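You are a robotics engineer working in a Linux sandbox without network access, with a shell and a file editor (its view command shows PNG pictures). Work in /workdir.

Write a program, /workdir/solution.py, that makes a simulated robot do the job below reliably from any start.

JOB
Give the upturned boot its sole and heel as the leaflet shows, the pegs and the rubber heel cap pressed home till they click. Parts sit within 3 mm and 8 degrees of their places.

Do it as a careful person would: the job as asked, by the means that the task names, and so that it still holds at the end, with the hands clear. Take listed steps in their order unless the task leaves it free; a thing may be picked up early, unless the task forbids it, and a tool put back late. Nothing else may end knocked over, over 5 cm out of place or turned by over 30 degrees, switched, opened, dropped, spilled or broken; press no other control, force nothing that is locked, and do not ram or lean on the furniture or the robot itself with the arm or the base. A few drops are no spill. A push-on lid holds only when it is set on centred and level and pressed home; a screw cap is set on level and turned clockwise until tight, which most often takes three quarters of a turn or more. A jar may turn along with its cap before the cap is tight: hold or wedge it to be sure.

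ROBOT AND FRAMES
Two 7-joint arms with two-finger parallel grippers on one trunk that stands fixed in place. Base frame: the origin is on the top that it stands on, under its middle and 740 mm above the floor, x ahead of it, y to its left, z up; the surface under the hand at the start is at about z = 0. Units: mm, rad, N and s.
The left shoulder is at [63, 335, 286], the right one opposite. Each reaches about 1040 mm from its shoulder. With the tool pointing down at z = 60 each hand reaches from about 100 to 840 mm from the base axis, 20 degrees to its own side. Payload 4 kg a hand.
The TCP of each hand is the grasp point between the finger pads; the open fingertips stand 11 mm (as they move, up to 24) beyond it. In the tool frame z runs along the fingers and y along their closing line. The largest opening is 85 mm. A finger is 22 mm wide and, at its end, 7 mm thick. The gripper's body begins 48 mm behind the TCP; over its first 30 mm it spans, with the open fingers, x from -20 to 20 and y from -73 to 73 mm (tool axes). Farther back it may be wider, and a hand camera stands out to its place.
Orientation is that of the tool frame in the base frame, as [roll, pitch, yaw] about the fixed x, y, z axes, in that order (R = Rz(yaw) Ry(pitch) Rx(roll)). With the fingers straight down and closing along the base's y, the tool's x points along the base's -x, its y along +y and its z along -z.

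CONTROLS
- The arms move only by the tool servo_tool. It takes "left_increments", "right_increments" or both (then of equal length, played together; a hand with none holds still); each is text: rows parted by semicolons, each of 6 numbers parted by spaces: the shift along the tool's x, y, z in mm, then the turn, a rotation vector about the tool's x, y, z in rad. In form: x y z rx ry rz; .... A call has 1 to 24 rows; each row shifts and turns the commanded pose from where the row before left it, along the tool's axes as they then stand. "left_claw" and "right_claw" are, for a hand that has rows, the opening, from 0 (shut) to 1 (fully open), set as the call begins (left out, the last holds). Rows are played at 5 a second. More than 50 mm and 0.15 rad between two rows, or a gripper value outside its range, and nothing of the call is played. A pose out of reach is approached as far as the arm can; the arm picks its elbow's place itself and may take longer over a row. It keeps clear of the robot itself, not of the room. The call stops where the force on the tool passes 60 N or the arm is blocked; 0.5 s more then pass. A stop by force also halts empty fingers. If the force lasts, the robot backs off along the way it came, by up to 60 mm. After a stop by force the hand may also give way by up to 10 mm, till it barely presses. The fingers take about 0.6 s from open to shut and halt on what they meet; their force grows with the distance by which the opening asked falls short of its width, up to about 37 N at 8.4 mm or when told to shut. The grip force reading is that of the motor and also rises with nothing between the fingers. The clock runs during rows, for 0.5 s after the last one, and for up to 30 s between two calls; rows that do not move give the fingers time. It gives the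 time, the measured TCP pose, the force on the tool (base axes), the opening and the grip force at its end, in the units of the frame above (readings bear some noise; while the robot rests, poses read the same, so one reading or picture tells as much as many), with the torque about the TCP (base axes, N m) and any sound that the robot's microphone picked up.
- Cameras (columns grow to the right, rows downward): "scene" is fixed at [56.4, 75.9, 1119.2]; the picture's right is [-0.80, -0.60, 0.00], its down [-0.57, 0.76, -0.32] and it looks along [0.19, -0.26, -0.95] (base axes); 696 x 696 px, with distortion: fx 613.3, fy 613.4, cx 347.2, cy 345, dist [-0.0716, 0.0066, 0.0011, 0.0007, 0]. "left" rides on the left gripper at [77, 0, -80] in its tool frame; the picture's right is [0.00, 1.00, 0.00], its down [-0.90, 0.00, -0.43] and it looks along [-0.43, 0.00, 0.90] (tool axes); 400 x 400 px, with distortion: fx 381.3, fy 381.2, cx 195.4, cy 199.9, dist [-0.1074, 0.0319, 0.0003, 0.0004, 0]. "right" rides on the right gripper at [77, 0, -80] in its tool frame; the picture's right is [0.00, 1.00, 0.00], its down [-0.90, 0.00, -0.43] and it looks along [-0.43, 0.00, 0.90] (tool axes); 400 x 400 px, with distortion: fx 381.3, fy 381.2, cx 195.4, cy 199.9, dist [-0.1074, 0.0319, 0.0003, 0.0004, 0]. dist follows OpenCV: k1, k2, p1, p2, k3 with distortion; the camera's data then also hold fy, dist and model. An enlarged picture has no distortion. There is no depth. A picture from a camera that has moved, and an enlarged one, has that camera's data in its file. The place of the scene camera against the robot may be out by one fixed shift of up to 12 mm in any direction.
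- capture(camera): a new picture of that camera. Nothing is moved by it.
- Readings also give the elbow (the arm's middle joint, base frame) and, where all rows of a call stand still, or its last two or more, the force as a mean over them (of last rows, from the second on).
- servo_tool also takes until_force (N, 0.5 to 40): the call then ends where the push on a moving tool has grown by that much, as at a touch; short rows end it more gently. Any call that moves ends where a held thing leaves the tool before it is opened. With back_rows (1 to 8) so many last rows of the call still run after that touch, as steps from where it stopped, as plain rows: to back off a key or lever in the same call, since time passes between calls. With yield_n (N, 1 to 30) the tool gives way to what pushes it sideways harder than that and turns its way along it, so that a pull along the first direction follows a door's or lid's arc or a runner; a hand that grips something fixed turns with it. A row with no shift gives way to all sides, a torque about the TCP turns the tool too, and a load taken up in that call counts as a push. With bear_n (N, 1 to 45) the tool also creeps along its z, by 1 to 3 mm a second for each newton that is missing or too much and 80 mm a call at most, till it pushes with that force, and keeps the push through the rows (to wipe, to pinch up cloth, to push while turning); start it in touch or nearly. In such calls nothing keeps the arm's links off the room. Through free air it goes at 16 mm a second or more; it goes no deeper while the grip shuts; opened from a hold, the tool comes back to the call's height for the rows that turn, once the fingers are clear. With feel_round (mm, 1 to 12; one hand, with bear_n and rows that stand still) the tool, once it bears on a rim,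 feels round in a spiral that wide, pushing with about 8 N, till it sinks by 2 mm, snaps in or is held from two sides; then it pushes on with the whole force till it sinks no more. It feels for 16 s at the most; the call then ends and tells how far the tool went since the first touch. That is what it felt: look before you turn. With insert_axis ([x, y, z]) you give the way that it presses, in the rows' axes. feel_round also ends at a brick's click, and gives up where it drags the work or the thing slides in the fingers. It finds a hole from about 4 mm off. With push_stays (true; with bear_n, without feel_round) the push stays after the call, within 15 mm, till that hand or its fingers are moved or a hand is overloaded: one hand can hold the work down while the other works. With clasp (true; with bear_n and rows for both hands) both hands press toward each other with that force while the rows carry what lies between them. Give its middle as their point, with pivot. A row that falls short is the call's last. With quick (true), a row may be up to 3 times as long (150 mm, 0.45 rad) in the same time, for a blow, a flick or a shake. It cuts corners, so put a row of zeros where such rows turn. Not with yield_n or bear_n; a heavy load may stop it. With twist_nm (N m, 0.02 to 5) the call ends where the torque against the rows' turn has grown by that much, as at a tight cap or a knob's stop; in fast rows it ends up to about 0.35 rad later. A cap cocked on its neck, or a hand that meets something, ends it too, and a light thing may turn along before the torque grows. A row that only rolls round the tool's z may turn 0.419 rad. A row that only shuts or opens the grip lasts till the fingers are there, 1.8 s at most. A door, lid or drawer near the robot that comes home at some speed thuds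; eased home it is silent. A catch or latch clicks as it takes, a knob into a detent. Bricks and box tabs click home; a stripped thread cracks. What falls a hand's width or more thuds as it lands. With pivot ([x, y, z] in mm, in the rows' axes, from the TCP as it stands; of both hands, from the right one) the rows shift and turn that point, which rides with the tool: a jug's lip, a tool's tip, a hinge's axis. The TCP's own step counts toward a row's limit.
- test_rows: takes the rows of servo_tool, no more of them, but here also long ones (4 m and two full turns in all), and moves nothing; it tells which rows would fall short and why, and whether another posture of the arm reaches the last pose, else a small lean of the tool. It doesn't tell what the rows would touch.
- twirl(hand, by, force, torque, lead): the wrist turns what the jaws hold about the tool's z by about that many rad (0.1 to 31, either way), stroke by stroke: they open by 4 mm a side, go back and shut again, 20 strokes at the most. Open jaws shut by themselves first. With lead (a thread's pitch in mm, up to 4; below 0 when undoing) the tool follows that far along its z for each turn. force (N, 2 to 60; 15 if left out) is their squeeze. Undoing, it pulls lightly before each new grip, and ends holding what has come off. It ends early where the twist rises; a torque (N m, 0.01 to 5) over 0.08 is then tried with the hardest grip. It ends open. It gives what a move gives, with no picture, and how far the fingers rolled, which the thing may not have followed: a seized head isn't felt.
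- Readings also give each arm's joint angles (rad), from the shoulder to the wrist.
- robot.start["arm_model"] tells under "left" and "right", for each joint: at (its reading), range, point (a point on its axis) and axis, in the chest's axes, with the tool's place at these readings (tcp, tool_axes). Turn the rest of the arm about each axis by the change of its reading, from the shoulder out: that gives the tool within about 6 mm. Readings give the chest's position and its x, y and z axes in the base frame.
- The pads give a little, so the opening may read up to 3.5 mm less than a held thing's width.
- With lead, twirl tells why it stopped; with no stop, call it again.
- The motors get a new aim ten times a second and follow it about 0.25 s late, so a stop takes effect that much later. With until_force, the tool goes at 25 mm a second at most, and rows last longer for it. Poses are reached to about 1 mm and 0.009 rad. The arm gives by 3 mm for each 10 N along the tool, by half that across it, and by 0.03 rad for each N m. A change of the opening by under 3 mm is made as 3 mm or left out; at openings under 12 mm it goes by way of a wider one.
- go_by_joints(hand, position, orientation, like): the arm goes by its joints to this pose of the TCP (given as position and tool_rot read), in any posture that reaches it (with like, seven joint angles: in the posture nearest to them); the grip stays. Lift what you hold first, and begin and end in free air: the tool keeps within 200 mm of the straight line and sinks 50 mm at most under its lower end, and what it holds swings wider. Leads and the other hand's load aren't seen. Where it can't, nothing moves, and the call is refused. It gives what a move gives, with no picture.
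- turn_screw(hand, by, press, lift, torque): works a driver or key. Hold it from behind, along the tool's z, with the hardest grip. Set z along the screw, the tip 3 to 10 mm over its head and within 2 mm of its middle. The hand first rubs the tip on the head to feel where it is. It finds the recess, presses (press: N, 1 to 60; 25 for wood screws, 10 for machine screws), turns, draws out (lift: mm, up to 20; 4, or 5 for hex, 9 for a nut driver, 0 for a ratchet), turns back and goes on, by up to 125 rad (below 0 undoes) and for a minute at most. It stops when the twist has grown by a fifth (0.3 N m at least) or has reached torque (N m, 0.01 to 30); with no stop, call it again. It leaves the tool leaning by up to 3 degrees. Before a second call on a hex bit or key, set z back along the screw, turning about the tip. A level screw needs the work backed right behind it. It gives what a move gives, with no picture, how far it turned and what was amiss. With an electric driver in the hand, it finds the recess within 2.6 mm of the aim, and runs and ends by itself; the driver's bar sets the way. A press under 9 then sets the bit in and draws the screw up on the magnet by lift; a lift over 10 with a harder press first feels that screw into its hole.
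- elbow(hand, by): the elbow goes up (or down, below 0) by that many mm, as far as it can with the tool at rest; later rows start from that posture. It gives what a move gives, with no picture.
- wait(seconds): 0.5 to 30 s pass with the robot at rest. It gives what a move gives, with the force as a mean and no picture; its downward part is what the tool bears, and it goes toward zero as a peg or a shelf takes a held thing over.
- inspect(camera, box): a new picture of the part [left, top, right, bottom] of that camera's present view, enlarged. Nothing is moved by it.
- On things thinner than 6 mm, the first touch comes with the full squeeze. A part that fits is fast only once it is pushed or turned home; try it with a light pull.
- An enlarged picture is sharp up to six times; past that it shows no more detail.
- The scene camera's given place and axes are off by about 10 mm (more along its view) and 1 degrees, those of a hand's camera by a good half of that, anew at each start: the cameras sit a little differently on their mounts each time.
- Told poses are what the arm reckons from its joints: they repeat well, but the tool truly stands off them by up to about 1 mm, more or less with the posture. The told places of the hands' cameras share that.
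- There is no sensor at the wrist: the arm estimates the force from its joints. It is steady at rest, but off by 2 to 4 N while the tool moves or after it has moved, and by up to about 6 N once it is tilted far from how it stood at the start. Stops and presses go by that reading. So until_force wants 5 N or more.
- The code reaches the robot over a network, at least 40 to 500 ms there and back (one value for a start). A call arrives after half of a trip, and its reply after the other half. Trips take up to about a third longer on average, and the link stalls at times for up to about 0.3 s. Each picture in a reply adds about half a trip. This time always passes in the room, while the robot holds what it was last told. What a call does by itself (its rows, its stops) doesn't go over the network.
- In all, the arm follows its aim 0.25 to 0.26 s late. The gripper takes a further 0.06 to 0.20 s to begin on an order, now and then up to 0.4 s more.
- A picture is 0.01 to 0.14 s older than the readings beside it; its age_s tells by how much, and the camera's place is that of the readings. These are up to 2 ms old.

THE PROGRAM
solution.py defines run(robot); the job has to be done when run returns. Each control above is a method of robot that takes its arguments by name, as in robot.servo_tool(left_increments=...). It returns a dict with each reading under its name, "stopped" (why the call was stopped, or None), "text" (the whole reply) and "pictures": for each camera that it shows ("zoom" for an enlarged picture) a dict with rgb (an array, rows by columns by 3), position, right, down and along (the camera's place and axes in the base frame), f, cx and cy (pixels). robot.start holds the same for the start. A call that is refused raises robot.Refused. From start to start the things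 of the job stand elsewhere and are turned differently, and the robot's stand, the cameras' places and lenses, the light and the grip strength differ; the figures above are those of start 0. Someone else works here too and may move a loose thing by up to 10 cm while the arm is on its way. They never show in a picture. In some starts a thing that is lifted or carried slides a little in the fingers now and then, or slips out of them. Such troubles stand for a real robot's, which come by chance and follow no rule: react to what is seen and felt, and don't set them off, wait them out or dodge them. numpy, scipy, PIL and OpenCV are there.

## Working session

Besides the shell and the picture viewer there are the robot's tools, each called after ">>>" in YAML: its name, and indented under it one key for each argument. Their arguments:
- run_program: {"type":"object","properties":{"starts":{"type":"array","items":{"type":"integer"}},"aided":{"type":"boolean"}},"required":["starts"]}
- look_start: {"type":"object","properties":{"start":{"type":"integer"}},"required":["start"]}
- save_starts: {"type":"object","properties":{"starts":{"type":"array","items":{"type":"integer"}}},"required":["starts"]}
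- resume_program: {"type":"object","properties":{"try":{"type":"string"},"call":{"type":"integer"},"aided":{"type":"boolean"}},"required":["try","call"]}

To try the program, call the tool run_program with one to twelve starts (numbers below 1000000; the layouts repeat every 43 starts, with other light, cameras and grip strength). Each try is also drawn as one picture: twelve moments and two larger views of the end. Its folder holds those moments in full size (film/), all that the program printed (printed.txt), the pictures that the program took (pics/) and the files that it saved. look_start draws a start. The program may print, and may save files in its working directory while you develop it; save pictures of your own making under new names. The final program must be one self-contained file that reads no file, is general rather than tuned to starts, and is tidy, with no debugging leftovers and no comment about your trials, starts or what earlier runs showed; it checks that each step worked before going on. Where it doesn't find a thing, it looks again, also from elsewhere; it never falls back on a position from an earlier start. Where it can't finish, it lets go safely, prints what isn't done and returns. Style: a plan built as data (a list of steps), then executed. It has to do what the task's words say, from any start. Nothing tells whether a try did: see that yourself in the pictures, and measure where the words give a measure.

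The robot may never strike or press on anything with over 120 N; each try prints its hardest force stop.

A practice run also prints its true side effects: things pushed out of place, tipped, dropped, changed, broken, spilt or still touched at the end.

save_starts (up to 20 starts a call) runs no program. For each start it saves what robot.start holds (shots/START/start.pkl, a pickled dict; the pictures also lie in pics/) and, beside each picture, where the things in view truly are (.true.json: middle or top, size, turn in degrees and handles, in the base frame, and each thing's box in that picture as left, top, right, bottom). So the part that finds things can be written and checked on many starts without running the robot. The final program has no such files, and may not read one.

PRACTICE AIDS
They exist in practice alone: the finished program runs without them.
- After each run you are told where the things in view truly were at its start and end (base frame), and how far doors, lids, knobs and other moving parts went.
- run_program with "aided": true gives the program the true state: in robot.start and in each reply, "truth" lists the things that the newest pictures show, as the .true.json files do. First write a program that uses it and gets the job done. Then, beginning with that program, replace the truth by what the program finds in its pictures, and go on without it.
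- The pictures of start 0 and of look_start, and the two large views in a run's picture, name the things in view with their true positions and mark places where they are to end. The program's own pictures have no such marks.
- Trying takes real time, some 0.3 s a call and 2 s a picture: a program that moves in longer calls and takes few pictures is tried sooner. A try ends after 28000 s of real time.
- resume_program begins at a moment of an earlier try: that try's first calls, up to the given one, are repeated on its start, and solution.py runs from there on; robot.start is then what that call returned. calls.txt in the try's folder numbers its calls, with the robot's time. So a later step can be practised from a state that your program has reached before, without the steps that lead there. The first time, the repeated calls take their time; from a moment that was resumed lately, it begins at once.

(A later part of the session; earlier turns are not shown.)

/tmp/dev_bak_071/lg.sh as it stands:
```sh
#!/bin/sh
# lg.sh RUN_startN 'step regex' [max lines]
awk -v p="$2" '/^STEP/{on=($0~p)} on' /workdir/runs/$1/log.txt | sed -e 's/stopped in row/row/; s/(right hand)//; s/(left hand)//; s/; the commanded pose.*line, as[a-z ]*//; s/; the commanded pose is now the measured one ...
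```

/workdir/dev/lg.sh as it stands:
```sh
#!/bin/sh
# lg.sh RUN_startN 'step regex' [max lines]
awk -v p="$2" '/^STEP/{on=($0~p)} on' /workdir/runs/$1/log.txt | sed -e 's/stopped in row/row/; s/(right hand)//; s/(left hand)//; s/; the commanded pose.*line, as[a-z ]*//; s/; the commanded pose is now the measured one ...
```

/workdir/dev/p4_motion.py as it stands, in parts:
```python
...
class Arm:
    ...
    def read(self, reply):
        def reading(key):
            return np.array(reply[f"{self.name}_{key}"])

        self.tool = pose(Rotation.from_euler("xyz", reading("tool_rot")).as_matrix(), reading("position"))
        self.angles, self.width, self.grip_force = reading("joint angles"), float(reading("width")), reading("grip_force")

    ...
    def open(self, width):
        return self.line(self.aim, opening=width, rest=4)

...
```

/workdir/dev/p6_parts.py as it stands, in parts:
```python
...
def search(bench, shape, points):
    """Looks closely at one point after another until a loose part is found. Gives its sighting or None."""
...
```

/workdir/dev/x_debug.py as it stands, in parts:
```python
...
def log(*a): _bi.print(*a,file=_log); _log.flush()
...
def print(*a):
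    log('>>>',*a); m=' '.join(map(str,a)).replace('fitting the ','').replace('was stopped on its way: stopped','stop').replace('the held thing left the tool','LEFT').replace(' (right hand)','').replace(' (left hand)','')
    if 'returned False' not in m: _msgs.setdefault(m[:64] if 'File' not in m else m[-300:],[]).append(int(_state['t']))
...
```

>>> run_program:
  starts: [129,130,131,132,133,134,135,136,137,138,139,140]

```text
start 129: the program ran to its end; ended at 692 s after 351 calls; force stops 0; side effects: none; picture: runs/075_start129/film.png
truly, at the start (base frame, mm): leather midsole middle [363.0, 218.0, 14.0], turned -173.0 degrees; rubber outsole middle [132.0, 94.0, 9.0], turned -108.0 degrees; brown heel lift middle [479.0, -531.0, 19.0], turned -86.0 degrees; cream heel lift middle [467.0, -361.0, 19.0], turned -86.0 degrees; red heel lift middle [473.0, -447.0, 19.0], turned -86.0 degrees; steel shank middle [368.0, -370.0, 19.0], turned -86.0 degrees; cork filler middle [374.0, -455.0, 19.0], turned -86.0 degrees; beech peg middle [208.0, -355.0, 21.0], turned -78.0 degrees; beech peg middle [216.0, -394.0, 21.0], turned -78.0 degrees; beech peg middle [224.0, -433.0, 21.0], turned -78.0 degrees; rubber heel cap middle [380.0, -539.0, 21.0], turned -86.0 degrees; leaflet middle [630.0, -61.0, 133.0], turned -85.0 degrees; heel board middle [419.0, -451.0, 9.0], turned -86.0 degrees; peg block middle [216.0, -394.0, 8.0], turned -78.0 degrees; sole board middle [272.0, 159.0, 14.0], turned -97.0 degrees
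truly, at the end (base frame, mm): leather midsole middle [317.0, -154.0, 150.0], turned -90.0 degrees; rubber outsole middle [317.0, -154.0, 154.0], turned -90.0 degrees; brown heel lift middle [316.0, -85.0, 154.0], turned -89.0 degrees; cream heel lift middle [316.0, -85.0, 159.0], turned -90.0 degrees; red heel lift middle [316.0, -86.0, 163.0], turned -90.0 degrees; beech peg middle [329.0, -96.0, 152.0], turned -30.0 degrees; rubber heel cap middle [317.0, -87.0, 170.0], turned -90.0 degrees; leaflet middle [630.0, -61.0, 133.0], turned -85.0 degrees; sole board middle [272.0, 159.0, 14.0], turned -97.0 degrees; peg block middle [216.0, -394.0, 8.0], turned -78.0 degrees
leather midsole: the pegs did not find the holes @391x2 | leather midsole: set_down @408 | rubber outsole: it yields, and has to be taken by its middle @492 | The sole and the heel are fitted. @691

start 130: the program ran to its end; ended at 412 s after 217 calls; force stops 0; side effects: none; picture: runs/075_start130/film.png
truly, at the start (base frame, mm): leather midsole middle [169.0, 267.0, 5.0], turned 91.0 degrees; rubber outsole middle [159.0, 77.0, 12.0], turned -169.0 degrees; brown heel lift middle [436.0, -297.0, 19.0], turned -91.0 degrees; cream heel lift middle [438.0, -128.0, 19.0], turned -91.0 degrees; red heel lift middle [437.0, -213.0, 19.0], turned -91.0 degrees; steel shank middle [338.0, -128.0, 19.0], turned -91.0 degrees; cork filler middle [337.0, -213.0, 19.0], turned -91.0 degrees; beech peg middle [202.0, -35.0, 21.0], turned -76.0 degrees; beech peg middle [221.0, -113.0, 21.0], turned -76.0 degrees; rubber heel cap middle [336.0, -297.0, 21.0], turned -91.0 degrees; leaflet middle [559.0, 231.0, 133.0], turned -88.0 degrees; heel board middle [382.0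, -213.0, 9.0], turned -91.0 degrees; peg block middle [212.0, -74.0, 8.0], turned -76.0 degrees
truly, at the end (base frame, mm): leather midsole middle [268.0, 97.0, 152.0], turned -90.0 degrees; rubber outsole middle [159.0, 77.0, 12.0], turned -169.0 degrees; brown heel lift middle [436.0, -297.0, 19.0], turned -91.0 degrees; cream heel lift middle [438.0, -128.0, 19.0], turned -91.0 degrees; red heel lift middle [437.0, -213.0, 19.0], turned -91.0 degrees; steel shank middle [267.0, 110.0, 145.0], turned -90.0 degrees; beech peg middle [255.0, 154.0, 152.0], turned -104.0 degrees; beech peg middle [279.0, 154.0, 152.0], turned -45.0 degrees; beech peg middle [267.0, 176.0, 152.0], turned -45.0 degrees; rubber heel cap middle [336.0, -297.0, 21.0], turned -91.0 degrees; peg block middle [211.0, -74.0, 8.0], turned -76.0 degrees; heel board middle [382.0, -213.0, 9.0], turned -91.0 degrees; sole board middle [327.0, 367.0, 14.0], turned -90.0 degrees
rubber outsole: no hand can take it where it lies @380x10 | Not done: rubber outsole, brown heel lift, cream heel lift, red  @411

start 131: the program ran to its end; ended at 620 s after 319 calls; force stops 0; side effects: none; picture: runs/075_start131/film.png
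truly, at the start (base frame, mm): leather midsole middle [176.0, 141.0, 10.0], turned -127.0 degrees; rubber outsole middle [415.0, -115.0, 6.0], turned -104.0 degrees; brown heel lift middle [469.0, -479.0, 19.0], turned -81.0 degrees; cream heel lift middle [443.0, -312.0, 19.0], turned -81.0 degrees; red heel lift middle [456.0, -396.0, 19.0], turned -81.0 degrees; steel shank middle [345.0, -328.0, 19.0], turned -81.0 degrees; cork filler middle [358.0, -412.0, 19.0], turned -81.0 degrees; beech peg middle [219.0, -342.0, 21.0], turned -74.0 degrees; beech peg middle [230.0, -381.0, 21.0], turned -74.0 degrees; beech peg middle [242.0, -419.0, 21.0], turned -74.0 degrees; rubber heel cap middle [371.0, -496.0, 21.0], turned -81.0 degrees; leaflet middle [647.0, -154.0, 133.0], turned -89.0 degrees; sole board middle [314.0, 136.0, 14.0], turned -92.0 degrees; heel board middle [402.0, -405.0, 9.0], turned -81.0 degrees; peg block middle [230.0, -381.0, 8.0], turned -74.0 degrees
truly, at the end (base frame, mm): leather midsole middle [318.0, -153.0, 150.0], turned -90.0 degrees; rubber outsole middle [318.0, -154.0, 154.0], turned -90.0 degrees; brown heel lift middle [317.0, -85.0, 154.0], turned -91.0 degrees; cream heel lift middle [317.0, -85.0, 159.0], turned -91.0 degrees; red heel lift middle [317.0, -86.0, 163.0], turned -91.0 degrees; cork filler middle [321.0, -192.0, 150.0], turned -90.0 degrees; beech peg middle [317.0, -74.0, 152.0], turned -79.0 degrees; beech peg middle [329.0, -96.0, 152.0], turned -31.0 degrees; rubber heel cap middle [317.0, -87.0, 170.0], turned -90.0 degrees; sole board middle [314.0, 136.0, 14.0], turned -92.0 degrees; leaflet middle [647.0, -154.0, 133.0], turned -89.0 degrees; peg block middle [230.0, -381.0, 8.0], turned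 -74.0 degrees; heel board middle [402.0, -405.0, 9.0], turned -81.0 degrees
leather midsole: the fingers met something on their way down @352 | leather midsole: probe [-1.4  0. ] @393 | rubber outsole: it yields, and has to be taken by its middle @419 | The sole and the heel are fitted. @619

start 132: the program ran to its end; ended at 565 s after 265 calls; force stops 0; side effects: none; picture: runs/075_start132/film.png
truly, at the start (base frame, mm): leather midsole middle [426.0, 357.0, 13.0], turned -117.0 degrees; rubber outsole middle [205.0, 264.0, 9.0], turned -58.0 degrees; brown heel lift middle [412.0, -361.0, 19.0], turned -92.0 degrees; cream heel lift middle [418.0, -191.0, 19.0], turned -92.0 degrees; red heel lift middle [415.0, -277.0, 19.0], turned -92.0 degrees; steel shank middle [319.0, -189.0, 19.0], turned -92.0 degrees; cork filler middle [315.0, -274.0, 19.0], turned -92.0 degrees; beech peg middle [189.0, -225.0, 21.0], turned -118.0 degrees; beech peg middle [170.0, -261.0, 21.0], turned -118.0 degrees; beech peg middle [152.0, -296.0, 21.0], turned -118.0 degrees; rubber heel cap middle [312.0, -358.0, 21.0], turned -92.0 degrees; leaflet middle [591.0, -38.0, 133.0], turned -92.0 degrees; heel board middle [360.0, -275.0, 9.0], turned -92.0 degrees; sole board middle [353.0, 271.0, 14.0], turned -96.0 degrees
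truly, at the end (base frame, mm): leather midsole middle [426.0, 357.0, 13.0], turned -117.0 degrees; rubber outsole middle [205.0, 264.0, 9.0], turned -58.0 degrees; cream heel lift middle [418.0, -191.0, 19.0], turned -92.0 degrees; red heel lift middle [415.0, -277.0, 19.0], turned -92.0 degrees; steel shank middle [266.0, 10.0, 145.0], turned 90.0 degrees; cork filler middle [315.0, -274.0, 19.0], turned -92.0 degrees; beech peg middle [255.0, 54.0, 152.0], turned -105.0 degrees; beech peg middle [279.0, 54.0, 152.0], turned -120.0 degrees; beech peg middle [267.0, 76.0, 152.0], turned -165.0 degrees; rubber heel cap middle [312.0, -358.0, 21.0], turned -92.0 degrees; leaflet middle [591.0, -38.0, 133.0], turned -92.0 degrees; peg block middle [173.0, -260.0, 8.0], turned -116.0 degrees; sole board middle [353.0, 271.0, 14.0], turned -96.0 degrees; heel board middle [360.0, -275.0, 9.0], turned -92.0 degrees
peg 1: probe [ 0.7 -1.2] @186 | steel shank: the right arm stop: LEFT; the commanded pose is now @329 | steel shank: the fingers did not close on it @391x8 | Not done: steel shank, cork filler, leather midsole, rubber outs @564

start 133: the program ran to its end; ended at 655 s after 322 calls; force stops 0; side effects: none; picture: runs/075_start133/film.png
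truly, at the start (base frame, mm): leather midsole middle [236.0, 293.0, 8.0], turned 1.0 degrees; rubber outsole middle [409.0, 46.0, 13.0], turned -3.0 degrees; brown heel lift middle [449.0, -350.0, 19.0], turned -91.0 degrees; cream heel lift middle [452.0, -180.0, 19.0], turned -91.0 degrees; red heel lift middle [451.0, -266.0, 19.0], turned -91.0 degrees; steel shank middle [353.0, -179.0, 19.0], turned -91.0 degrees; cork filler middle [351.0, -264.0, 19.0], turned -91.0 degrees; rubber heel cap middle [349.0, -349.0, 21.0], turned -91.0 degrees; leaflet middle [648.0, 66.0, 133.0], turned -90.0 degrees; heel board middle [396.0, -265.0, 9.0], turned -91.0 degrees; spindle middle [396.0, -806.0, 24.0], turned -90.0 degrees
truly, at the end (base frame, mm): leather midsole middle [318.0, 47.0, 150.0], turned -90.0 degrees; rubber outsole middle [318.0, 47.0, 154.0], turned -90.0 degrees; brown heel lift middle [317.0, 115.0, 154.0], turned -90.0 degrees; cream heel lift middle [316.0, 115.0, 159.0], turned -90.0 degrees; red heel lift middle [317.0, 114.0, 163.0], turned -90.0 degrees; beech peg middle [305.0, 104.0, 152.0], turned -121.0 degrees; beech peg middle [329.0, 104.0, 153.0], turned -148.0 degrees; beech peg middle [317.0, 126.0, 152.0], turned -105.0 degrees; rubber heel cap middle [317.0, 113.0, 170.0], turned -90.0 degrees; sole board middle [365.0, 288.0, 14.0], turned -88.0 degrees; leaflet middle [648.0, 66.0, 133.0], turned -90.0 degrees; peg block middle [140.0, -108.0, 8.0], turned -113.0 degrees
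rubber outsole: it yields, and has to be taken by its middle @424 | The sole and the heel are fitted. @655

start 134: the program ran to its end; ended at 616 s after 306 calls; force stops 0; side effects: none; picture: runs/075_start134/film.png
truly, at the start (base frame, mm): leather midsole middle [386.0, 126.0, 23.0], turned -84.0 degrees; rubber outsole middle [165.0, 120.0, 9.0], turned 109.0 degrees; brown heel lift middle [485.0, -513.0, 19.0], turned -89.0 degrees; cream heel lift middle [482.0, -343.0, 19.0], turned -89.0 degrees; red heel lift middle [483.0, -428.0, 19.0], turned -89.0 degrees; steel shank middle [383.0, -346.0, 19.0], turned -89.0 degrees; cork filler middle [384.0, -431.0, 19.0], turned -89.0 degrees; beech peg middle [158.0, -220.0, 21.0], turned -59.0 degrees; beech peg middle [179.0, -254.0, 21.0], turned -59.0 degrees; beech peg middle [200.0, -288.0, 21.0], turned -59.0 degrees; rubber heel cap middle [385.0, -515.0, 21.0], turned -89.0 degrees; leaflet middle [582.0, -39.0, 133.0], turned -85.0 degrees; heel board middle [429.0, -430.0, 9.0], turned -89.0 degrees; sole board middle [312.0, 142.0, 14.0], turned -90.0 degrees
truly, at the end (base frame, mm): leather midsole middle [318.0, -153.0, 150.0], turned -90.0 degrees; rubber outsole middle [318.0, -154.0, 154.0], turned -90.0 degrees; brown heel lift middle [317.0, -85.0, 154.0], turned -90.0 degrees; cream heel lift middle [317.0, -86.0, 159.0], turned -90.0 degrees; red heel lift middle [318.0, -86.0, 163.0], turned -90.0 degrees; beech peg middle [329.0, -96.0, 152.0], turned -60.0 degrees; beech peg middle [317.0, -74.0, 152.0], turned -75.0 degrees; beech peg middle [305.0, -96.0, 152.0], turned -60.0 degrees; rubber heel cap middle [317.0, -87.0, 170.0], turned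 -90.0 degrees; leaflet middle [582.0, -39.0, 133.0], turned -85.0 degrees; peg block middle [179.0, -254.0, 8.0], turned -58.0 degrees; sole board middle [311.0, 141.0, 14.0], turned -90.0 degrees
rubber outsole: it yields, and has to be taken by its middle @403 | The sole and the heel are fitted. @615

start 135: the program ran to its end; ended at 1222 s after 578 calls; force stops 0; side effects: none; picture: runs/075_start135/film.png
truly, at the start (base frame, mm): leather midsole middle [217.0, 366.0, 16.0], turned -177.0 degrees; rubber outsole middle [148.0, 162.0, 6.0], turned -38.0 degrees; brown heel lift middle [443.0, -330.0, 19.0], turned -88.0 degrees; cream heel lift middle [438.0, -161.0, 19.0], turned -88.0 degrees; red heel lift middle [441.0, -246.0, 19.0], turned -88.0 degrees; steel shank middle [339.0, -165.0, 19.0], turned -88.0 degrees; cork filler middle [341.0, -250.0, 19.0], turned -88.0 degrees; beech peg middle [202.0, -117.0, 21.0], turned -73.0 degrees; beech peg middle [214.0, -155.0, 21.0], turned -73.0 degrees; beech peg middle [226.0, -194.0, 21.0], turned -73.0 degrees; rubber heel cap middle [343.0, -334.0, 21.0], turned -88.0 degrees; leaflet middle [636.0, 45.0, 133.0], turned -94.0 degrees; heel board middle [386.0, -248.0, 9.0], turned -88.0 degrees
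truly, at the end (base frame, mm): leather midsole middle [310.0, -3.0, 152.0], turned -96.0 degrees; rubber outsole middle [311.0, -3.0, 157.0], turned -96.0 degrees; brown heel lift middle [317.0, 65.0, 159.0], turned -96.0 degrees; cream heel lift middle [438.0, -161.0, 19.0], turned -88.0 degrees; red heel lift middle [441.0, -246.0, 19.0], turned -88.0 degrees; beech peg middle [305.0, 55.0, 160.0], turned -82.0 degrees; beech peg middle [328.0, 54.0, 152.0], turned -31.0 degrees; beech peg middle [318.0, 76.0, 153.0], turned -80.0 degrees; rubber heel cap middle [343.0, -334.0, 21.0], turned -88.0 degrees; leaflet middle [636.0, 45.0, 133.0], turned -94.0 degrees; sole board middle [286.0, 305.0, 14.0], turned -82.0 degrees
leather midsole: the fingers did not close on it @394 | rubber outsole: it yields, and has to be taken by its middle @634 | brown heel lift: set_down @1027 | refused @1206x2 | brown heel lift: the right arm took another posture than was pla @1217 | Not done: brown heel lift, cream heel lift, red heel lift, align @1221

start 136: the program ran to its end; ended at 313 s after 147 calls; force stops 0; side effects: none; picture: runs/075_start136/film.png
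truly, at the start (base frame, mm): leather midsole middle [187.0, 153.0, 9.0], turned -152.0 degrees; rubber outsole middle [-169.0, 74.0, 11.0], turned -152.0 degrees; brown heel lift middle [460.0, -108.0, 19.0], turned -42.0 degrees; cream heel lift middle [333.0, 4.0, 19.0], turned -42.0 degrees; red heel lift middle [397.0, -52.0, 19.0], turned -42.0 degrees; steel shank middle [268.0, -71.0, 19.0], turned -42.0 degrees; cork filler middle [332.0, -127.0, 19.0], turned -42.0 degrees; beech peg middle [72.0, -124.0, 21.0], turned -33.0 degrees; beech peg middle [106.0, -145.0, 21.0], turned -33.0 degrees; beech peg middle [139.0, -167.0, 21.0], turned -33.0 degrees; rubber heel cap middle [395.0, -184.0, 21.0], turned -42.0 degrees; leaflet middle [354.0, 272.0, 133.0], turned -45.0 degrees; heel board middle [362.0, -94.0, 9.0], turned -42.0 degrees; peg block middle [106.0, -145.0, 8.0], turned -33.0 degrees
truly, at the end (base frame, mm): leather midsole middle [187.0, 153.0, 9.0], turned -152.0 degrees; rubber outsole middle [-169.0, 74.0, 11.0], turned -152.0 degrees; brown heel lift middle [460.0, -108.0, 19.0], turned -42.0 degrees; cream heel lift middle [333.0, 4.0, 19.0], turned -42.0 degrees; red heel lift middle [397.0, -52.0, 19.0], turned -42.0 degrees; steel shank middle [177.0, -5.0, 9.0], turned 84.0 degrees; cork filler middle [332.0, -127.0, 19.0], turned -42.0 degrees; beech peg middle [71.0, 77.0, 152.0], turned -135.0 degrees; beech peg middle [88.0, 94.0, 152.0], turned 54.0 degrees; beech peg middle [65.0, 101.0, 152.0], turned -30.0 degrees; rubber heel cap middle [395.0, -184.0, 21.0], turned -42.0 degrees; peg block middle [107.0, -145.0, 8.0], turned -32.0 degrees; heel board middle [362.0, -94.0, 9.0], turned -42.0 degrees; leaflet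 middle [354.0, 272.0, 133.0], turned -45.0 degrees; sole board middle [-122.0, 215.0, 14.0], turned -34.0 degrees
steel shank: the left arm stop: LEFT; the commanded pose is now  @278 | steel shank: no hand can take it where it lies @285x9 | Not done: steel shank, cork filler, leather midsole, rubber outs @313

start 137: the program ran to its end; ended at 622 s after 294 calls; force stops 0; side effects: none; picture: runs/075_start137/film.png
truly, at the start (base frame, mm): leather midsole middle [457.0, 17.0, 5.0], turned -106.0 degrees; rubber outsole middle [141.0, 207.0, 18.0], turned 11.0 degrees; brown heel lift middle [453.0, -408.0, 19.0], turned -95.0 degrees; cream heel lift middle [469.0, -239.0, 19.0], turned -95.0 degrees; red heel lift middle [461.0, -324.0, 19.0], turned -95.0 degrees; steel shank middle [370.0, -231.0, 19.0], turned -95.0 degrees; cork filler middle [362.0, -316.0, 19.0], turned -95.0 degrees; rubber heel cap middle [353.0, -400.0, 21.0], turned -95.0 degrees; leaflet middle [645.0, 13.0, 133.0], turned -92.0 degrees; heel board middle [407.0, -320.0, 9.0], turned -95.0 degrees; spindle middle [396.0, -856.0, 24.0], turned -90.0 degrees
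truly, at the end (base frame, mm): leather midsole middle [318.0, -3.0, 150.0], turned -90.0 degrees; rubber outsole middle [318.0, -3.0, 154.0], turned -90.0 degrees; brown heel lift middle [316.0, 65.0, 154.0], turned -90.0 degrees; cream heel lift middle [317.0, 64.0, 159.0], turned -90.0 degrees; red heel lift middle [317.0, 64.0, 163.0], turned -90.0 degrees; beech peg middle [329.0, 54.0, 152.0], turned -60.0 degrees; beech peg middle [317.0, 76.0, 152.0], turned -135.0 degrees; rubber heel cap middle [317.0, 63.0, 170.0], turned -90.0 degrees; sole board middle [254.0, 282.0, 14.0], turned -91.0 degrees; leaflet middle [645.0, 13.0, 133.0], turned -92.0 degrees; peg block middle [133.0, -150.0, 8.0], turned -91.0 degrees
The sole and the heel are fitted. @621

start 138: the program ran to its end; ended at 729 s after 333 calls; force stops 0; side effects: none; picture: runs/075_start138/film.png
truly, at the start (base frame, mm): leather midsole middle [403.0, 426.0, 25.0], turned -105.0 degrees; rubber outsole middle [210.0, 483.0, 9.0], turned -23.0 degrees; brown heel lift middle [477.0, -171.0, 19.0], turned -84.0 degrees; cream heel lift middle [461.0, -2.0, 19.0], turned -84.0 degrees; red heel lift middle [469.0, -87.0, 19.0], turned -84.0 degrees; steel shank middle [362.0, -13.0, 19.0], turned -84.0 degrees; cork filler middle [370.0, -97.0, 19.0], turned -84.0 degrees; beech peg middle [133.0, -7.0, 21.0], turned -53.0 degrees; beech peg middle [157.0, -39.0, 21.0], turned -53.0 degrees; beech peg middle [181.0, -71.0, 21.0], turned -53.0 degrees; rubber heel cap middle [378.0, -182.0, 21.0], turned -84.0 degrees; leaflet middle [645.0, 187.0, 133.0], turned -89.0 degrees; heel board middle [415.0, -93.0, 9.0], turned -84.0 degrees; sole board middle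 [349.0, 441.0, 14.0], turned -105.0 degrees; peg block middle [157.0, -39.0, 8.0], turned -53.0 degrees
truly, at the end (base frame, mm): leather midsole middle [317.0, 147.0, 150.0], turned -90.0 degrees; rubber outsole middle [317.0, 147.0, 154.0], turned -90.0 degrees; brown heel lift middle [316.0, 215.0, 154.0], turned -90.0 degrees; cream heel lift middle [316.0, 215.0, 159.0], turned -90.0 degrees; red heel lift middle [317.0, 214.0, 163.0], turned -90.0 degrees; beech peg middle [305.0, 204.0, 152.0], turned -75.0 degrees; beech peg middle [329.0, 204.0, 152.0], turned -75.0 degrees; beech peg middle [317.0, 226.0, 152.0], turned -45.0 degrees; rubber heel cap middle [317.0, 213.0, 170.0], turned -90.0 degrees; sole board middle [349.0, 441.0, 14.0], turned -105.0 degrees; leaflet middle [645.0, 187.0, 133.0], turned -89.0 degrees; peg block middle [157.0, -39.0, 8.0], turned -53.0 degrees; heel board middle [415.0, -93.0, 9.0], turned -84.0 degrees
cork filler: the right arm stop: LEFT; the commanded pose is now @346 | leather midsole: the left arm stop: LEFT; the commanded pose is  @415 | rubber outsole: it yields, and has to be taken by its middle @492 | The sole and the heel are fitted. @729

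start 139: the program ran to its end; ended at 578 s after 310 calls; force stops 0; side effects: none; picture: runs/075_start139/film.png
truly, at the start (base frame, mm): leather midsole middle [298.0, 253.0, 5.0], turned -6.0 degrees; rubber outsole middle [216.0, 486.0, 15.0], turned -94.0 degrees; brown heel lift middle [429.0, -189.0, 19.0], turned -84.0 degrees; cream heel lift middle [411.0, -21.0, 19.0], turned -84.0 degrees; red heel lift middle [420.0, -106.0, 19.0], turned -84.0 degrees; steel shank middle [312.0, -33.0, 19.0], turned -84.0 degrees; cork filler middle [321.0, -117.0, 19.0], turned -84.0 degrees; beech peg middle [141.0, 20.0, 21.0], turned -112.0 degrees; beech peg middle [126.0, -17.0, 21.0], turned -112.0 degrees; beech peg middle [111.0, -54.0, 21.0], turned -112.0 degrees; rubber heel cap middle [330.0, -201.0, 21.0], turned -84.0 degrees; leaflet middle [589.0, 158.0, 133.0], turned -90.0 degrees; heel board middle [366.0, -112.0, 9.0], turned -84.0 degrees
truly, at the end (base frame, mm): leather midsole middle [267.0, 97.0, 150.0], turned -90.0 degrees; rubber outsole middle [267.0, 97.0, 154.0], turned -90.0 degrees; brown heel lift middle [267.0, 165.0, 154.0], turned -90.0 degrees; cream heel lift middle [267.0, 165.0, 159.0], turned -90.0 degrees; red heel lift middle [267.0, 163.0, 163.0], turned -90.0 degrees; beech peg middle [255.0, 154.0, 152.0], turned -120.0 degrees; beech peg middle [279.0, 154.0, 152.0], turned -150.0 degrees; beech peg middle [267.0, 176.0, 152.0], turned -90.0 degrees; rubber heel cap middle [267.0, 163.0, 170.0], turned -90.0 degrees; peg block middle [126.0, -17.0, 8.0], turned -112.0 degrees; sole board middle [250.0, 405.0, 14.0], turned -95.0 degrees; leaflet middle [589.0, 158.0, 133.0],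 turned -90.0 degrees; heel board middle [366.0, -112.0, 9.0], turned -84.0 degrees
leather midsole: set_down @335 | The sole and the heel are fitted. @577

start 140: the program ran to its end; ended at 674 s after 333 calls; force stops 0; side effects: none; picture: runs/075_start140/film.png
truly, at the start (base frame, mm): leather midsole middle [295.0, 413.0, 15.0], turned -80.0 degrees; rubber outsole middle [315.0, 176.0, 18.0], turned 94.0 degrees; brown heel lift middle [402.0, -287.0, 19.0], turned -88.0 degrees; cream heel lift middle [395.0, -118.0, 19.0], turned -88.0 degrees; red heel lift middle [399.0, -203.0, 19.0], turned -88.0 degrees; steel shank middle [296.0, -123.0, 19.0], turned -88.0 degrees; cork filler middle [299.0, -208.0, 19.0], turned -88.0 degrees; rubber heel cap middle [303.0, -293.0, 21.0], turned -88.0 degrees; leaflet middle [567.0, 85.0, 133.0], turned -90.0 degrees; heel board middle [344.0, -206.0, 9.0], turned -88.0 degrees
truly, at the end (base frame, mm): leather midsole middle [268.0, 47.0, 150.0], turned -90.0 degrees; rubber outsole middle [268.0, 47.0, 154.0], turned -90.0 degrees; brown heel lift middle [267.0, 115.0, 154.0], turned -90.0 degrees; cream heel lift middle [267.0, 114.0, 159.0], turned -90.0 degrees; red heel lift middle [266.0, 114.0, 163.0], turned -90.0 degrees; beech peg middle [279.0, 104.0, 152.0], turned -149.0 degrees; beech peg middle [267.0, 126.0, 152.0], turned -89.0 degrees; rubber heel cap middle [267.0, 113.0, 170.0], turned -90.0 degrees; leaflet middle [567.0, 85.0, 133.0], turned -90.0 degrees; sole board middle [247.0, 342.0, 14.0], turned -80.0 degrees; peg block middle [87.0, -163.0, 8.0], turned -117.0 degrees; heel board middle [344.0, -206.0, 9.0], turned -88.0 degrees
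rubber outsole: it yields, and has to be taken by its middle @399 | red heel lift: the right arm stop: LEFT; the commanded pose is n @553 | The sole and the heel are fitted. @673
```

```bash
cd /workdir; dev/lg.sh 075_start132 'shank' 200 150 | grep -n "fit\|>>>\|grip" | sed -n 4,26p;  echo; dev/lg.sh 075_start130 'cork|midsole|outsole' 200 150 | grep -v "opening" | cut -c1-140 | sed -n 10,44p
```

```text
10: fit37 SHANK p[40, 41] (319.32 -188.62 16.56 | -0.02 -0.41 87.72) sup 1.00 moved [ 0.22 0.01 0.8 -0.04 -0.42 0.03]
15: fit38 SHANK p[42] (319.36 -187.66 62.11 | 0.04 0.88 87.93) sup 1.00 moved [ 1.02 -0.29 0.25 0.12 1.29 0.21]
17:>>> steel shank: the right arm was stopped on its way: stopped : the held thing left the tool
20: fit39 SHANK p[43] (251.53 -127.05 -0.85 | 0.02 -0.15 60.73) sup 1.00 moved [-5.84 5.12 -9.35 0.02 -0.15 0.73]
21: fit40 SHANK p[44] (251.32 -127.02 -1.27 | -0.10 0.12 60.91) sup 1.00 moved [-0.07 0.2 -0.42 -0.12 0.27 0.18]
22: grip left (-14.16 -0.00 25.92 | 180.00 20.00 180.00) pitch -20 cost 3.0 side 1 cpu 1.0
26: fit41 SHANK p[44, 45] (252.34 -126.95 0.26 | -0.02 -0.25 60.73) sup 1.00 moved [-0.27 0.18 -0.29 0.09 -0.37 -0.18]
31: fit42 SHANK p[46] (252.86 -127.36 45.19 | -0.10 -0.12 60.92) sup 0.92 moved [ 0.17 -0.73 0.03 -0.08 0.13 0.19]
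33: fit43 SHANK p[47] (268.71 9.44 169.46 | 0.27 8.55 89.97) sup 0.89 moved [ 0.16 -1.22 0.02 0.23 -1.36 0.08]
38: fit44 SHANK p[48] (266.36 10.84 144.47 | 0.91 9.26 90.01) sup 0.89 moved [ 0.87 0.73 3.19 0.89 -0.51 0.09]
39:>>> steel shank: attempt returned False
42: fit45 SHANK p[49] (265.69 9.13 142.64 | -0.01 -0.03 89.20) sup 0.82 moved [-0.75 0.02 1.19 -0.01 -0.03 -0.8 ]
43: fit46 SHANK p[50] (265.42 10.17 137.94 | -0.08 -0.18 90.00) sup 0.97 moved [ 1.04 0.29 -4.7 -0.06 -0.16 0.79]
44: grip left (-0.00 -0.00 23.65 | 180.00 0.00 180.00) pitch 0 cost 0.0 side 1 cpu 0.2
47: fit47 SHANK p[50, 51] (265.95 10.95 144.87 | -0.22 4.70 90.10) sup 0.82 moved [ 0.92 -0.53 6.93 -0.15 4.88 0.12]
53:>>> steel shank: the fingers did not close on it
56: fit48 SHANK p[52] (266.03 9.31 141.26 | 0.03 0.10 89.63) sup 0.97 moved [-1.06 0.39 3.32 0.03 0.1 -0.37]
57: fit49 SHANK p[53] (266.54 10.49 135.96 | 0.02 0.88 90.25) sup 1.00 moved [ 1.21 -0.5 -5.29 -0.01 0.79 0.62]
58: grip left (-14.00 -0.00 23.65 | 180.00 0.00 180.00) pitch 0 cost 3.0 side 1 cpu 0.1
61: fit50 SHANK p[53, 54] (267.00 10.86 141.50 | -0.17 9.39 90.73) sup 1.00 moved [ 0.51 -0.46 5.53 -0.23 8.51 0.49]
67:>>> steel shank: the fingers did not close on it
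70: fit51 SHANK p[55] (265.73 9.28 140.52 | 0.01 0.05 89.90) sup 0.97 moved [-0.64 0.21 4.56 0.01 0.05 -0.1 ]
71: fit52 SHANK p[56] (266.16 10.46 135.89 | 0.02 0.56 90.12) sup 1.00 moved [ 1.19 -0.43 -4.63 0.01 0.51 0.22]

 r line t297 #141 [ 337.1 -213.1 85.3] err [ 0.08 0.12 0.02 -0.04 -0.1 0.11] w42.0/44 F[-0. -1. -0.] 
 fit44 CORK p[47] (336.91 -213.39 61.39 | -0.16 -0.01 89.70) sup 1.00 moved [-0.23 0.28 -0.07 -0.01 0.06 -0.01]
 r reach t302 #144 [271.4 58. 196.2] err [-0.38 -0.86 -0.22 -0.1 0.22 0.11] w42.0/44 F[ 2. -1. 1.] 
 fit45 CORK p[48] (270.84 58.18 172.37 | -0.14 0.00 89.92) sup 0.98 moved [-0.48 -0.11 -0.12 0.08 -0.1 -0.18]
 r line t304 #146 [271.2 58.6 180.3] err [-0.04 0.16 0.3 -0. 0.14 0.3 ] w42.0/44 F[1. 1. 0.] u8 
 r line t305 #147 [271.2 58.6 175.4] err [ 0.47 -0.63 -0.44 0.07 0.25 0.3 ] w42.0/44 F[0. 0. 2.] u8 
 r line t308 #149 [271.2 58.6 220.4] err [ 0.07 0.06 -0.34 0.18 0.31 -0.22] w50.7/0 F[-1. -1. -2.] 
 fit46 CORK p[49] (271.85 58.52 149.88 | -6.28 -0.02 90.56) sup 0.94 moved [ 0.67 -0.39 1.58 -6.28 -0.04 0.34]
>>> cork filler: attempt returned False
 r reach t310 #151 [248.7 40. 269.4] err [ 0.02 -0.28 -0.09 0.05 -0. -0.23] w50.7/0 F[-0. -0. 0.] 
 fit47 CORK p[50] (271.50 58.39 146.86 | -0.16 0.02 90.47) sup 0.94 moved [-0.47 1.35 -1.41 -0.16 0.01 0.47]
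 fit48 CORK p[51] (271.91 58.63 149.13 | -1.44 -0.02 90.73) sup 0.93 moved [ 0.24 -0.33 2.27 -1.27 -0.04 0.25]
STEP leather midsole call 154
 r reach t318 #155 [175.1 243.7 208.4] err [ 0.22 0.28 0.22 -0.09 -0.06 -0. ] w85.1/0 F[-1. -1. 0.] 
 fit49 MIDSOLE p[52] (171.49 187.41 -0.09 | -0.02 2.02 90.83) sup 1.00 moved [-2.1 0.08 -3.98 -0.04 2.02 0.83]
 fit50 MIDSOLE p[53] (171.57 187.49 0.23 | -0.03 2.09 90.84) sup 1.00 moved [ 0.08 -0.07 0.22 -0.01 0.07 0.01]
 grip right (39.82 -0.77 19.27 | 180.00 6.12 180.00) pitch 0 cost 3.0 side 1 cpu 0.5
 r reach t333 #160 [171.8 224.8 66. ] err [ 0.34 0.36 0.23 -0.07 -0.15 -0.06] w85.1/0 F[-1. 0. 0.] 
 fit51 MIDSOLE p[53, 54] (171.01 187.59 0.83 | -0.11 2.24 90.83) sup 1.00 moved [ 0.12 0.55 0.4 -0.08 0.15 -0.01]
 r line t337 #163 [171.1 226.5 45.1] err [-0.25 -0.07 0.44 -0.03 0.16 -0.07] w63.3/0 F[0. 1. 2.] u15 
 r line t339 #164 [171.2 228.1 21.2] err [ 0.14 0.46 -0.04 0.09 0.16 -0.07] w63.3/0 F[ 1. -0. 1.] u8 
 r line t342 #166 [171.2 228.1 31.2] err [ 0.06 -0.04 0.27 0.09 0.16 -0.07] w54.3/0 F[-0. -1. -1.] 
 r line t344 #167 [201.2 228.1 44.2] err [ 0.41 0.16 -0.55 -0.03 0.16 -0.07] w54.3/44 F[-2. -0. -2.] u15 
 r line t345 #168 [201.2 228.1 66.2] err [-0.36 -0.45 -0.1 0.09 0.16 -0.07] w54.3/44 F[-3. -1. -2.] 
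 fit52 MIDSOLE p[55] (200.63 188.85 49.27 | -0.63 6.51 90.49) sup 0.96 moved [ 1.13 0.93 -2.39 -0.38 4.27 -0.29]
 route right 4 cpu 0.5
 r reach t360 #173 [265.7 138.4 210.8] err [ 0.33 0.03 -0.01 -0.04 -0.07 0.05] w54.3/44 F[-1. -1. 1.] 
 fit53 MIDSOLE p[56] (266.63 176.18 189.39 | -0.11 -0.06 -89.74) sup 0.99 moved [-0.06 -0.37 0.11 -0.16 0.02 0.08]
 r line t361 #175 [266.1 138.3 193.6] err [-0.25 0.12 0.48 0.1 -0.17 -0.06] w54.3/44 F[ 0. -1. 1.] u10 
 r line t364 #176 [266.1 138.3 183.6] err [ 0.22 0.33 -0.31 0.1 -0.06 -0.06] w54.3/44 F[ 0. -1. 0.] u8 
 fit54 MIDSOLE p[57] (267.09 176.25 163.11 | -0.20 0.08 -89.71) sup 0.97 moved [-0.14 -0.18 0.33 -0.09 0.14 0.04]
 depth 6.2
 r line t367 #178 [266.3 138.2 165.8] err [ 0.3 0.45 -1.05 0.05 -0.32 -0.17] w54.3/44 F[-2. 0. 3.] u8 
 r line t370 #180 [266.3 138.2 210.8] err [ 0.67 0.53 0.41 -0.1 -0.03 -0.05] w64.0/0 F[-0. -0. 1.] 
 fit55 MIDSOLE p[58] (267.38 176.23 144.58 | 3.92 -0.39 -89.27) sup 0.91 moved [-0.48 0.28 2.3 3.92 -0.37 0.53]
```

```bash
cd /workdir; grep -l "cork filler: attempt returned False" runs/0[4-7]*/log.txt | tr '\n' ' '; echo; grep -l "shank: attempt returned False" runs/0[4-7]*/log.txt | tr '\n' ' '; echo; ls runs/0[4-7]*/log.txt | wc -l; dev/lg.sh 075_start135 'cork|midsole|outsole' 300 130 | grep "fit\|>>>\|grip\|STEP\|depth" | grep -v "sup 0\.[0-5]" | cut -c1-125 | sed -n 5,40p
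```

```text
runs/041_start20/log.txt runs/059_start19/log.txt runs/060_start32/log.txt runs/075_start130/log.txt runs/075_start135/log.txt 
runs/051_start22/log.txt runs/060_start31/log.txt runs/060_start32/log.txt runs/060_start34/log.txt runs/060_start35/log.txt runs/070_start38/log.txt runs/070_start40/log.txt runs/075_start132/log.txt 
93
 fit49 CORK p[47, 48] (341.99 -250.62 16.43 | -0.23 -0.07 91.73) sup 1.00 moved [-0.11 -0.08 -0.34 -0.07 -0.09 -0.01]
 fit50 CORK p[49] (341.64 -251.43 61.19 | 0.50 0.19 92.40) sup 1.00 moved [-1.09 0.13 -0.23 0.72 0.26 0.67]
 fit51 CORK p[50] (321.66 -42.59 172.32 | -0.07 -0.23 90.31) sup 0.98 moved [ 0.26 0.14 0.43 -0.16 0.04 0.14]
 fit52 CORK p[51] (322.90 -42.35 149.53 | -6.58 -0.14 90.18) sup 1.00 moved [ 0.27 -0.46 1.02 -6.58 -0.14 -0.02]
>>> cork filler: attempt returned False
 fit53 CORK p[52] (322.35 -42.15 146.33 | -0.15 0.01 90.33) sup 1.00 moved [ 0.27 0.66 -2.16 -0.15 0.01 0.33]
 fit54 CORK p[53] (322.78 -41.95 149.29 | -3.41 0.28 90.35) sup 1.00 moved [ 0.22 -0.22 2.96 -3.26 0.27 0.03]
STEP leather midsole call 160
 fit55 MIDSOLE p[54] (296.58 369.84 20.02 | 6.66 8.67 -176.93) sup 1.00 moved [-0.78 -0.48 6.85 6.42 8.83 2.56]
 fit56 MIDSOLE p[55] (296.74 369.97 20.76 | 6.77 8.80 -176.89) sup 1.00 moved [-0.24 -0.02 0.52 0.1 0.14 0.03]
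 grip left (15.04 0.02 22.13 | 180.00 20.00 180.00) pitch -20 cost 0.0 side 1 cpu 0.2
 fit57 MIDSOLE p[55, 56] (296.26 369.88 21.22 | 6.70 8.82 -176.89) sup 1.00 moved [ 0.41 0.13 0.49 -0.07 0.02 -0.01]
>>> leather midsole: the fingers did not close on it
 fit58 MIDSOLE p[57] (299.89 364.91 14.67 | 10.59 5.50 173.37) sup 1.00 moved [ 0.74 -1.02 -1.52 10.62 5.42 -1.13]
 fit59 MIDSOLE p[58] (300.08 364.93 15.57 | 10.20 5.73 173.39) sup 1.00 moved [-0.23 0.16 0.54 -0.4 0.24 -0.03]
 grip left (5.57 3.18 17.32 | -169.85 9.85 -178.25) pitch -10 cost 1.5 side 1 cpu 0.8
 fit60 MIDSOLE p[58, 59] (299.62 365.30 15.97 | 10.80 5.75 173.42) sup 1.00 moved [ 0.46 -0.31 0.47 0.6 0.03 0.03]
 fit61 MIDSOLE p[60] (328.53 365.23 59.80 | 10.12 6.04 174.15) sup 0.99 moved [ 0.58 1.15 -0.83 -0.88 0.43 0.75]
 fit62 MIDSOLE p[61] (318.71 75.60 189.85 | -0.03 0.26 -90.03) sup 0.96 moved [ 0.14 1.02 0.49 -0.18 0.11 0.12]
 fit63 MIDSOLE p[62] (317.61 76.69 162.65 | -0.11 0.41 -90.12) sup 0.86 moved [-0.36 -0. 0.2 -0.08 0.14 -0.09]
 depth 6.7
 fit64 MIDSOLE p[63] (318.25 75.49 147.50 | 3.78 1.10 -89.84) sup 0.89 moved [ 0.88 -0.15 3.19 3.78 1.1 -0.04]
>>> leather midsole: attempt returned False
 fit65 MIDSOLE p[64] (318.05 75.45 147.41 | 5.64 1.40 -89.87) sup 0.90 moved [ 1.67 -1.44 2.67 5.63 1.41 0.06]
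 fit67 MIDSOLE p[64] (318.04 75.46 147.35 | 5.66 1.36 -89.86) sup 0.90 moved [ 2.37 -1.44 2.06 5.63 18.54 -0.78]
 fit69 MIDSOLE p[64] (318.05 75.42 147.50 | 5.66 1.46 -89.87) sup 0.90 moved [ 0.84 -1.44 3.06 5.61 -15.71 0.91]
 fit77 MIDSOLE p[65] (318.05 75.34 147.55 | 5.27 1.44 -89.88) sup 0.90 moved [ 0.11 0.07 0.08 -0.36 0.04 -0.01]
 grip left (14.00 0.02 19.64 | 180.00 0.00 0.00) pitch 0 cost 0.0 side 1 cpu 0.1
 fit78 MIDSOLE p[65, 66] (318.21 75.81 147.66 | 4.64 1.06 -89.89) sup 0.86 moved [-0.55 0.32 0.61 -0.64 -0.38 0.02]
 fit79 MIDSOLE p[67] (318.27 76.92 193.20 | 1.39 -0.49 -89.42) sup 1.00 moved [-0.79 1.38 0.57 1.24 -0.41 0.65]
 fit80 MIDSOLE p[68] (318.03 76.28 189.00 | 0.33 -0.01 -89.96) sup 1.00 moved [-0.22 -0.35 -0.44 0.14 0.12 -0.04]
 fit81 MIDSOLE p[69] (317.44 76.56 162.22 | -0.29 0.16 -89.99) sup 0.94 moved [ 0.08 0.25 0.18 -0.22 -0. -0.03]
 depth 7.1
 fit82 MIDSOLE p[70] (317.75 75.86 147.11 | 3.82 1.03 -89.80) sup 0.85 moved [ 0.49 -0.59 2.9 3.82 1.03 0.01]
>>> leather midsole: attempt returned False
 fit83 MIDSOLE p[71] (317.60 75.85 146.74 | 4.35 0.86 -89.75) sup 0.93 moved [ 3.05 -1.48 2.76 4.34 0.87 0.21]
```

```bash
cd /workdir; cat > /tmp/ck.py <<'EOF'
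import glob,re,sys
import numpy as np
np.set_printoptions(precision=2,suppress=True,linewidth=200)
rows=[]
for f in sorted(glob.glob('runs/0[4-7]*/log.txt')):
    L=open(f).read().split('STEP ')
    for s in L:
        if s.startswith(sys.argv[1]):
            ls=s.split('\n'); grip=None
            for i,l in enumerate(ls):
                m=re.match(r'\s+grip (\w+) \((.*?)\|(.*?)\)',l)
                if m: grip=(m[1][0],[float(v) for v in m[3].split()])
                if 'fit' in l and sys.argv[2] in l and i>3 and 'opening' in ls[i-2] and ' line ' in ls[i-1] and 'opening' not in ls[i-1] and grip:
                    mv=np.array([float(v) for v in re.search(r'moved \[(.*)\]',l)[1].split()]); p=[float(v) for v in re.search(r'\((.*)\)',l)[1].replace('|','').split()]
                    if p[2]<130: continue
                    flip=np.sign(np.sin(np.radians(p[5])))*-1
                    er=re.search(r'err \[(.*?)\]',ls[i-3]); er=np.array([float(v) for v in er[1].split()])[:3] if er else np.zeros(3)
                    rows.append((f[5:17],grip[0],round((grip[1][2]+(180 if flip<0 else 0))%360),mv*[flip,flip,1,flip,flip,1],er))
                    break
for yaw in sorted({r[2] for r in rows}):
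    R=[r for r in rows if r[2]==yaw]; M=np.array([r[3] for r in R]); print('yaw',yaw,len(R),'mean',M.mean(0),'std',M.std(0),'err',np.mean([r[4] for r in R],0),np.std([r[4] for r in R],0))
for r in rows:
    if np.abs(r[3][3:5]).max()>2.5 or abs(r[3][2])>2.2: print(*r)
EOF
python3 /tmp/ck.py cork CORK; python3 /tmp/ck.py steel SHANK
```

```text
yaw 0 1 mean [-0.27 -0.37 -0.43  0.15 -3.15  0.07] std [0. 0. 0. 0. 0. 0.] err [ 0.29  0.57 -0.16] [0. 0. 0.]
yaw 90 39 mean [-0.14  0.24 -0.33  1.16  0.05 -0.06] std [0.32 0.32 0.58 2.13 0.14 0.35] err [ 0.04 -0.01 -0.07] [0.27 0.24 0.38]
yaw 180 3 mean [-0.52 -0.14 -0.66  0.04  0.18 -0.18] std [0.13 0.2  0.37 0.07 0.24 0.2 ] err [ 0.    0.   -0.29] [0.07 0.15 0.18]
041_start20/ r 90 [-0.06  0.57  1.65  6.53  0.04 -0.1 ] [ 0.14 -0.1  -1.49]
041_start24/ l 0 [-0.27 -0.37 -0.43  0.15 -3.15  0.07] [ 0.29  0.57 -0.16]
041_start36/ r 90 [-0.32 -0.28 -0.37  3.91  0.16 -0.47] [ 0.25 -0.28 -0.43]
041_start5/l r 90 [ 0.19 -0.11 -0.32  3.77 -0.04  0.21] [ 0.01 -0.29  0.18]
059_start12/ r 90 [-0.01 -0.4  -0.36  3.59  0.23  0.2 ] [ 0.57  0.06 -0.08]
059_start19/ r 90 [-0.8  -0.19 -0.36  4.79 -0.46  0.77] [ 0.58 -0.11 -0.36]
059_start29/ r 90 [-0.46 -0.17 -0.51  3.85  0.1  -0.11] [ 0.05  0.17 -0.08]
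060_start32/ r 90 [-0.29 -0.45 -0.36  4.37 -0.07 -0.25] [-0.19  0.49 -0.1 ]
075_start130 r 90 [-0.67  0.39  1.58  6.28  0.04  0.34] [ 0.47 -0.63 -0.44]
075_start135 r 90 [-0.27  0.46  1.02  6.58  0.14 -0.02] [ 0.24 -0.34 -0.04]
yaw 0 12 mean [-0.45 -0.15  1.09  0.08 -0.31 -0.13] std [0.21 0.37 0.85 0.32 0.84 0.33] err [ 0.1  -0.04 -0.19] [0.22 0.25 0.4 ]
yaw 180 31 mean [ 0.06 -0.02  0.03  0.07  0.11 -0.09] std [0.18 0.34 0.74 0.14 0.79 0.43] err [-0.07  0.01  0.02] [0.32 0.3  0.37]
075_start132 l 0 [-0.87 -0.73  3.19 -0.89  0.51  0.09] [ 0.09 -0.03 -0.04]
075_start135 r 180 [-0.05 -0.22 -0.1  -0.01  3.79  0.09] [-0.37 -0.11  0.28]
```

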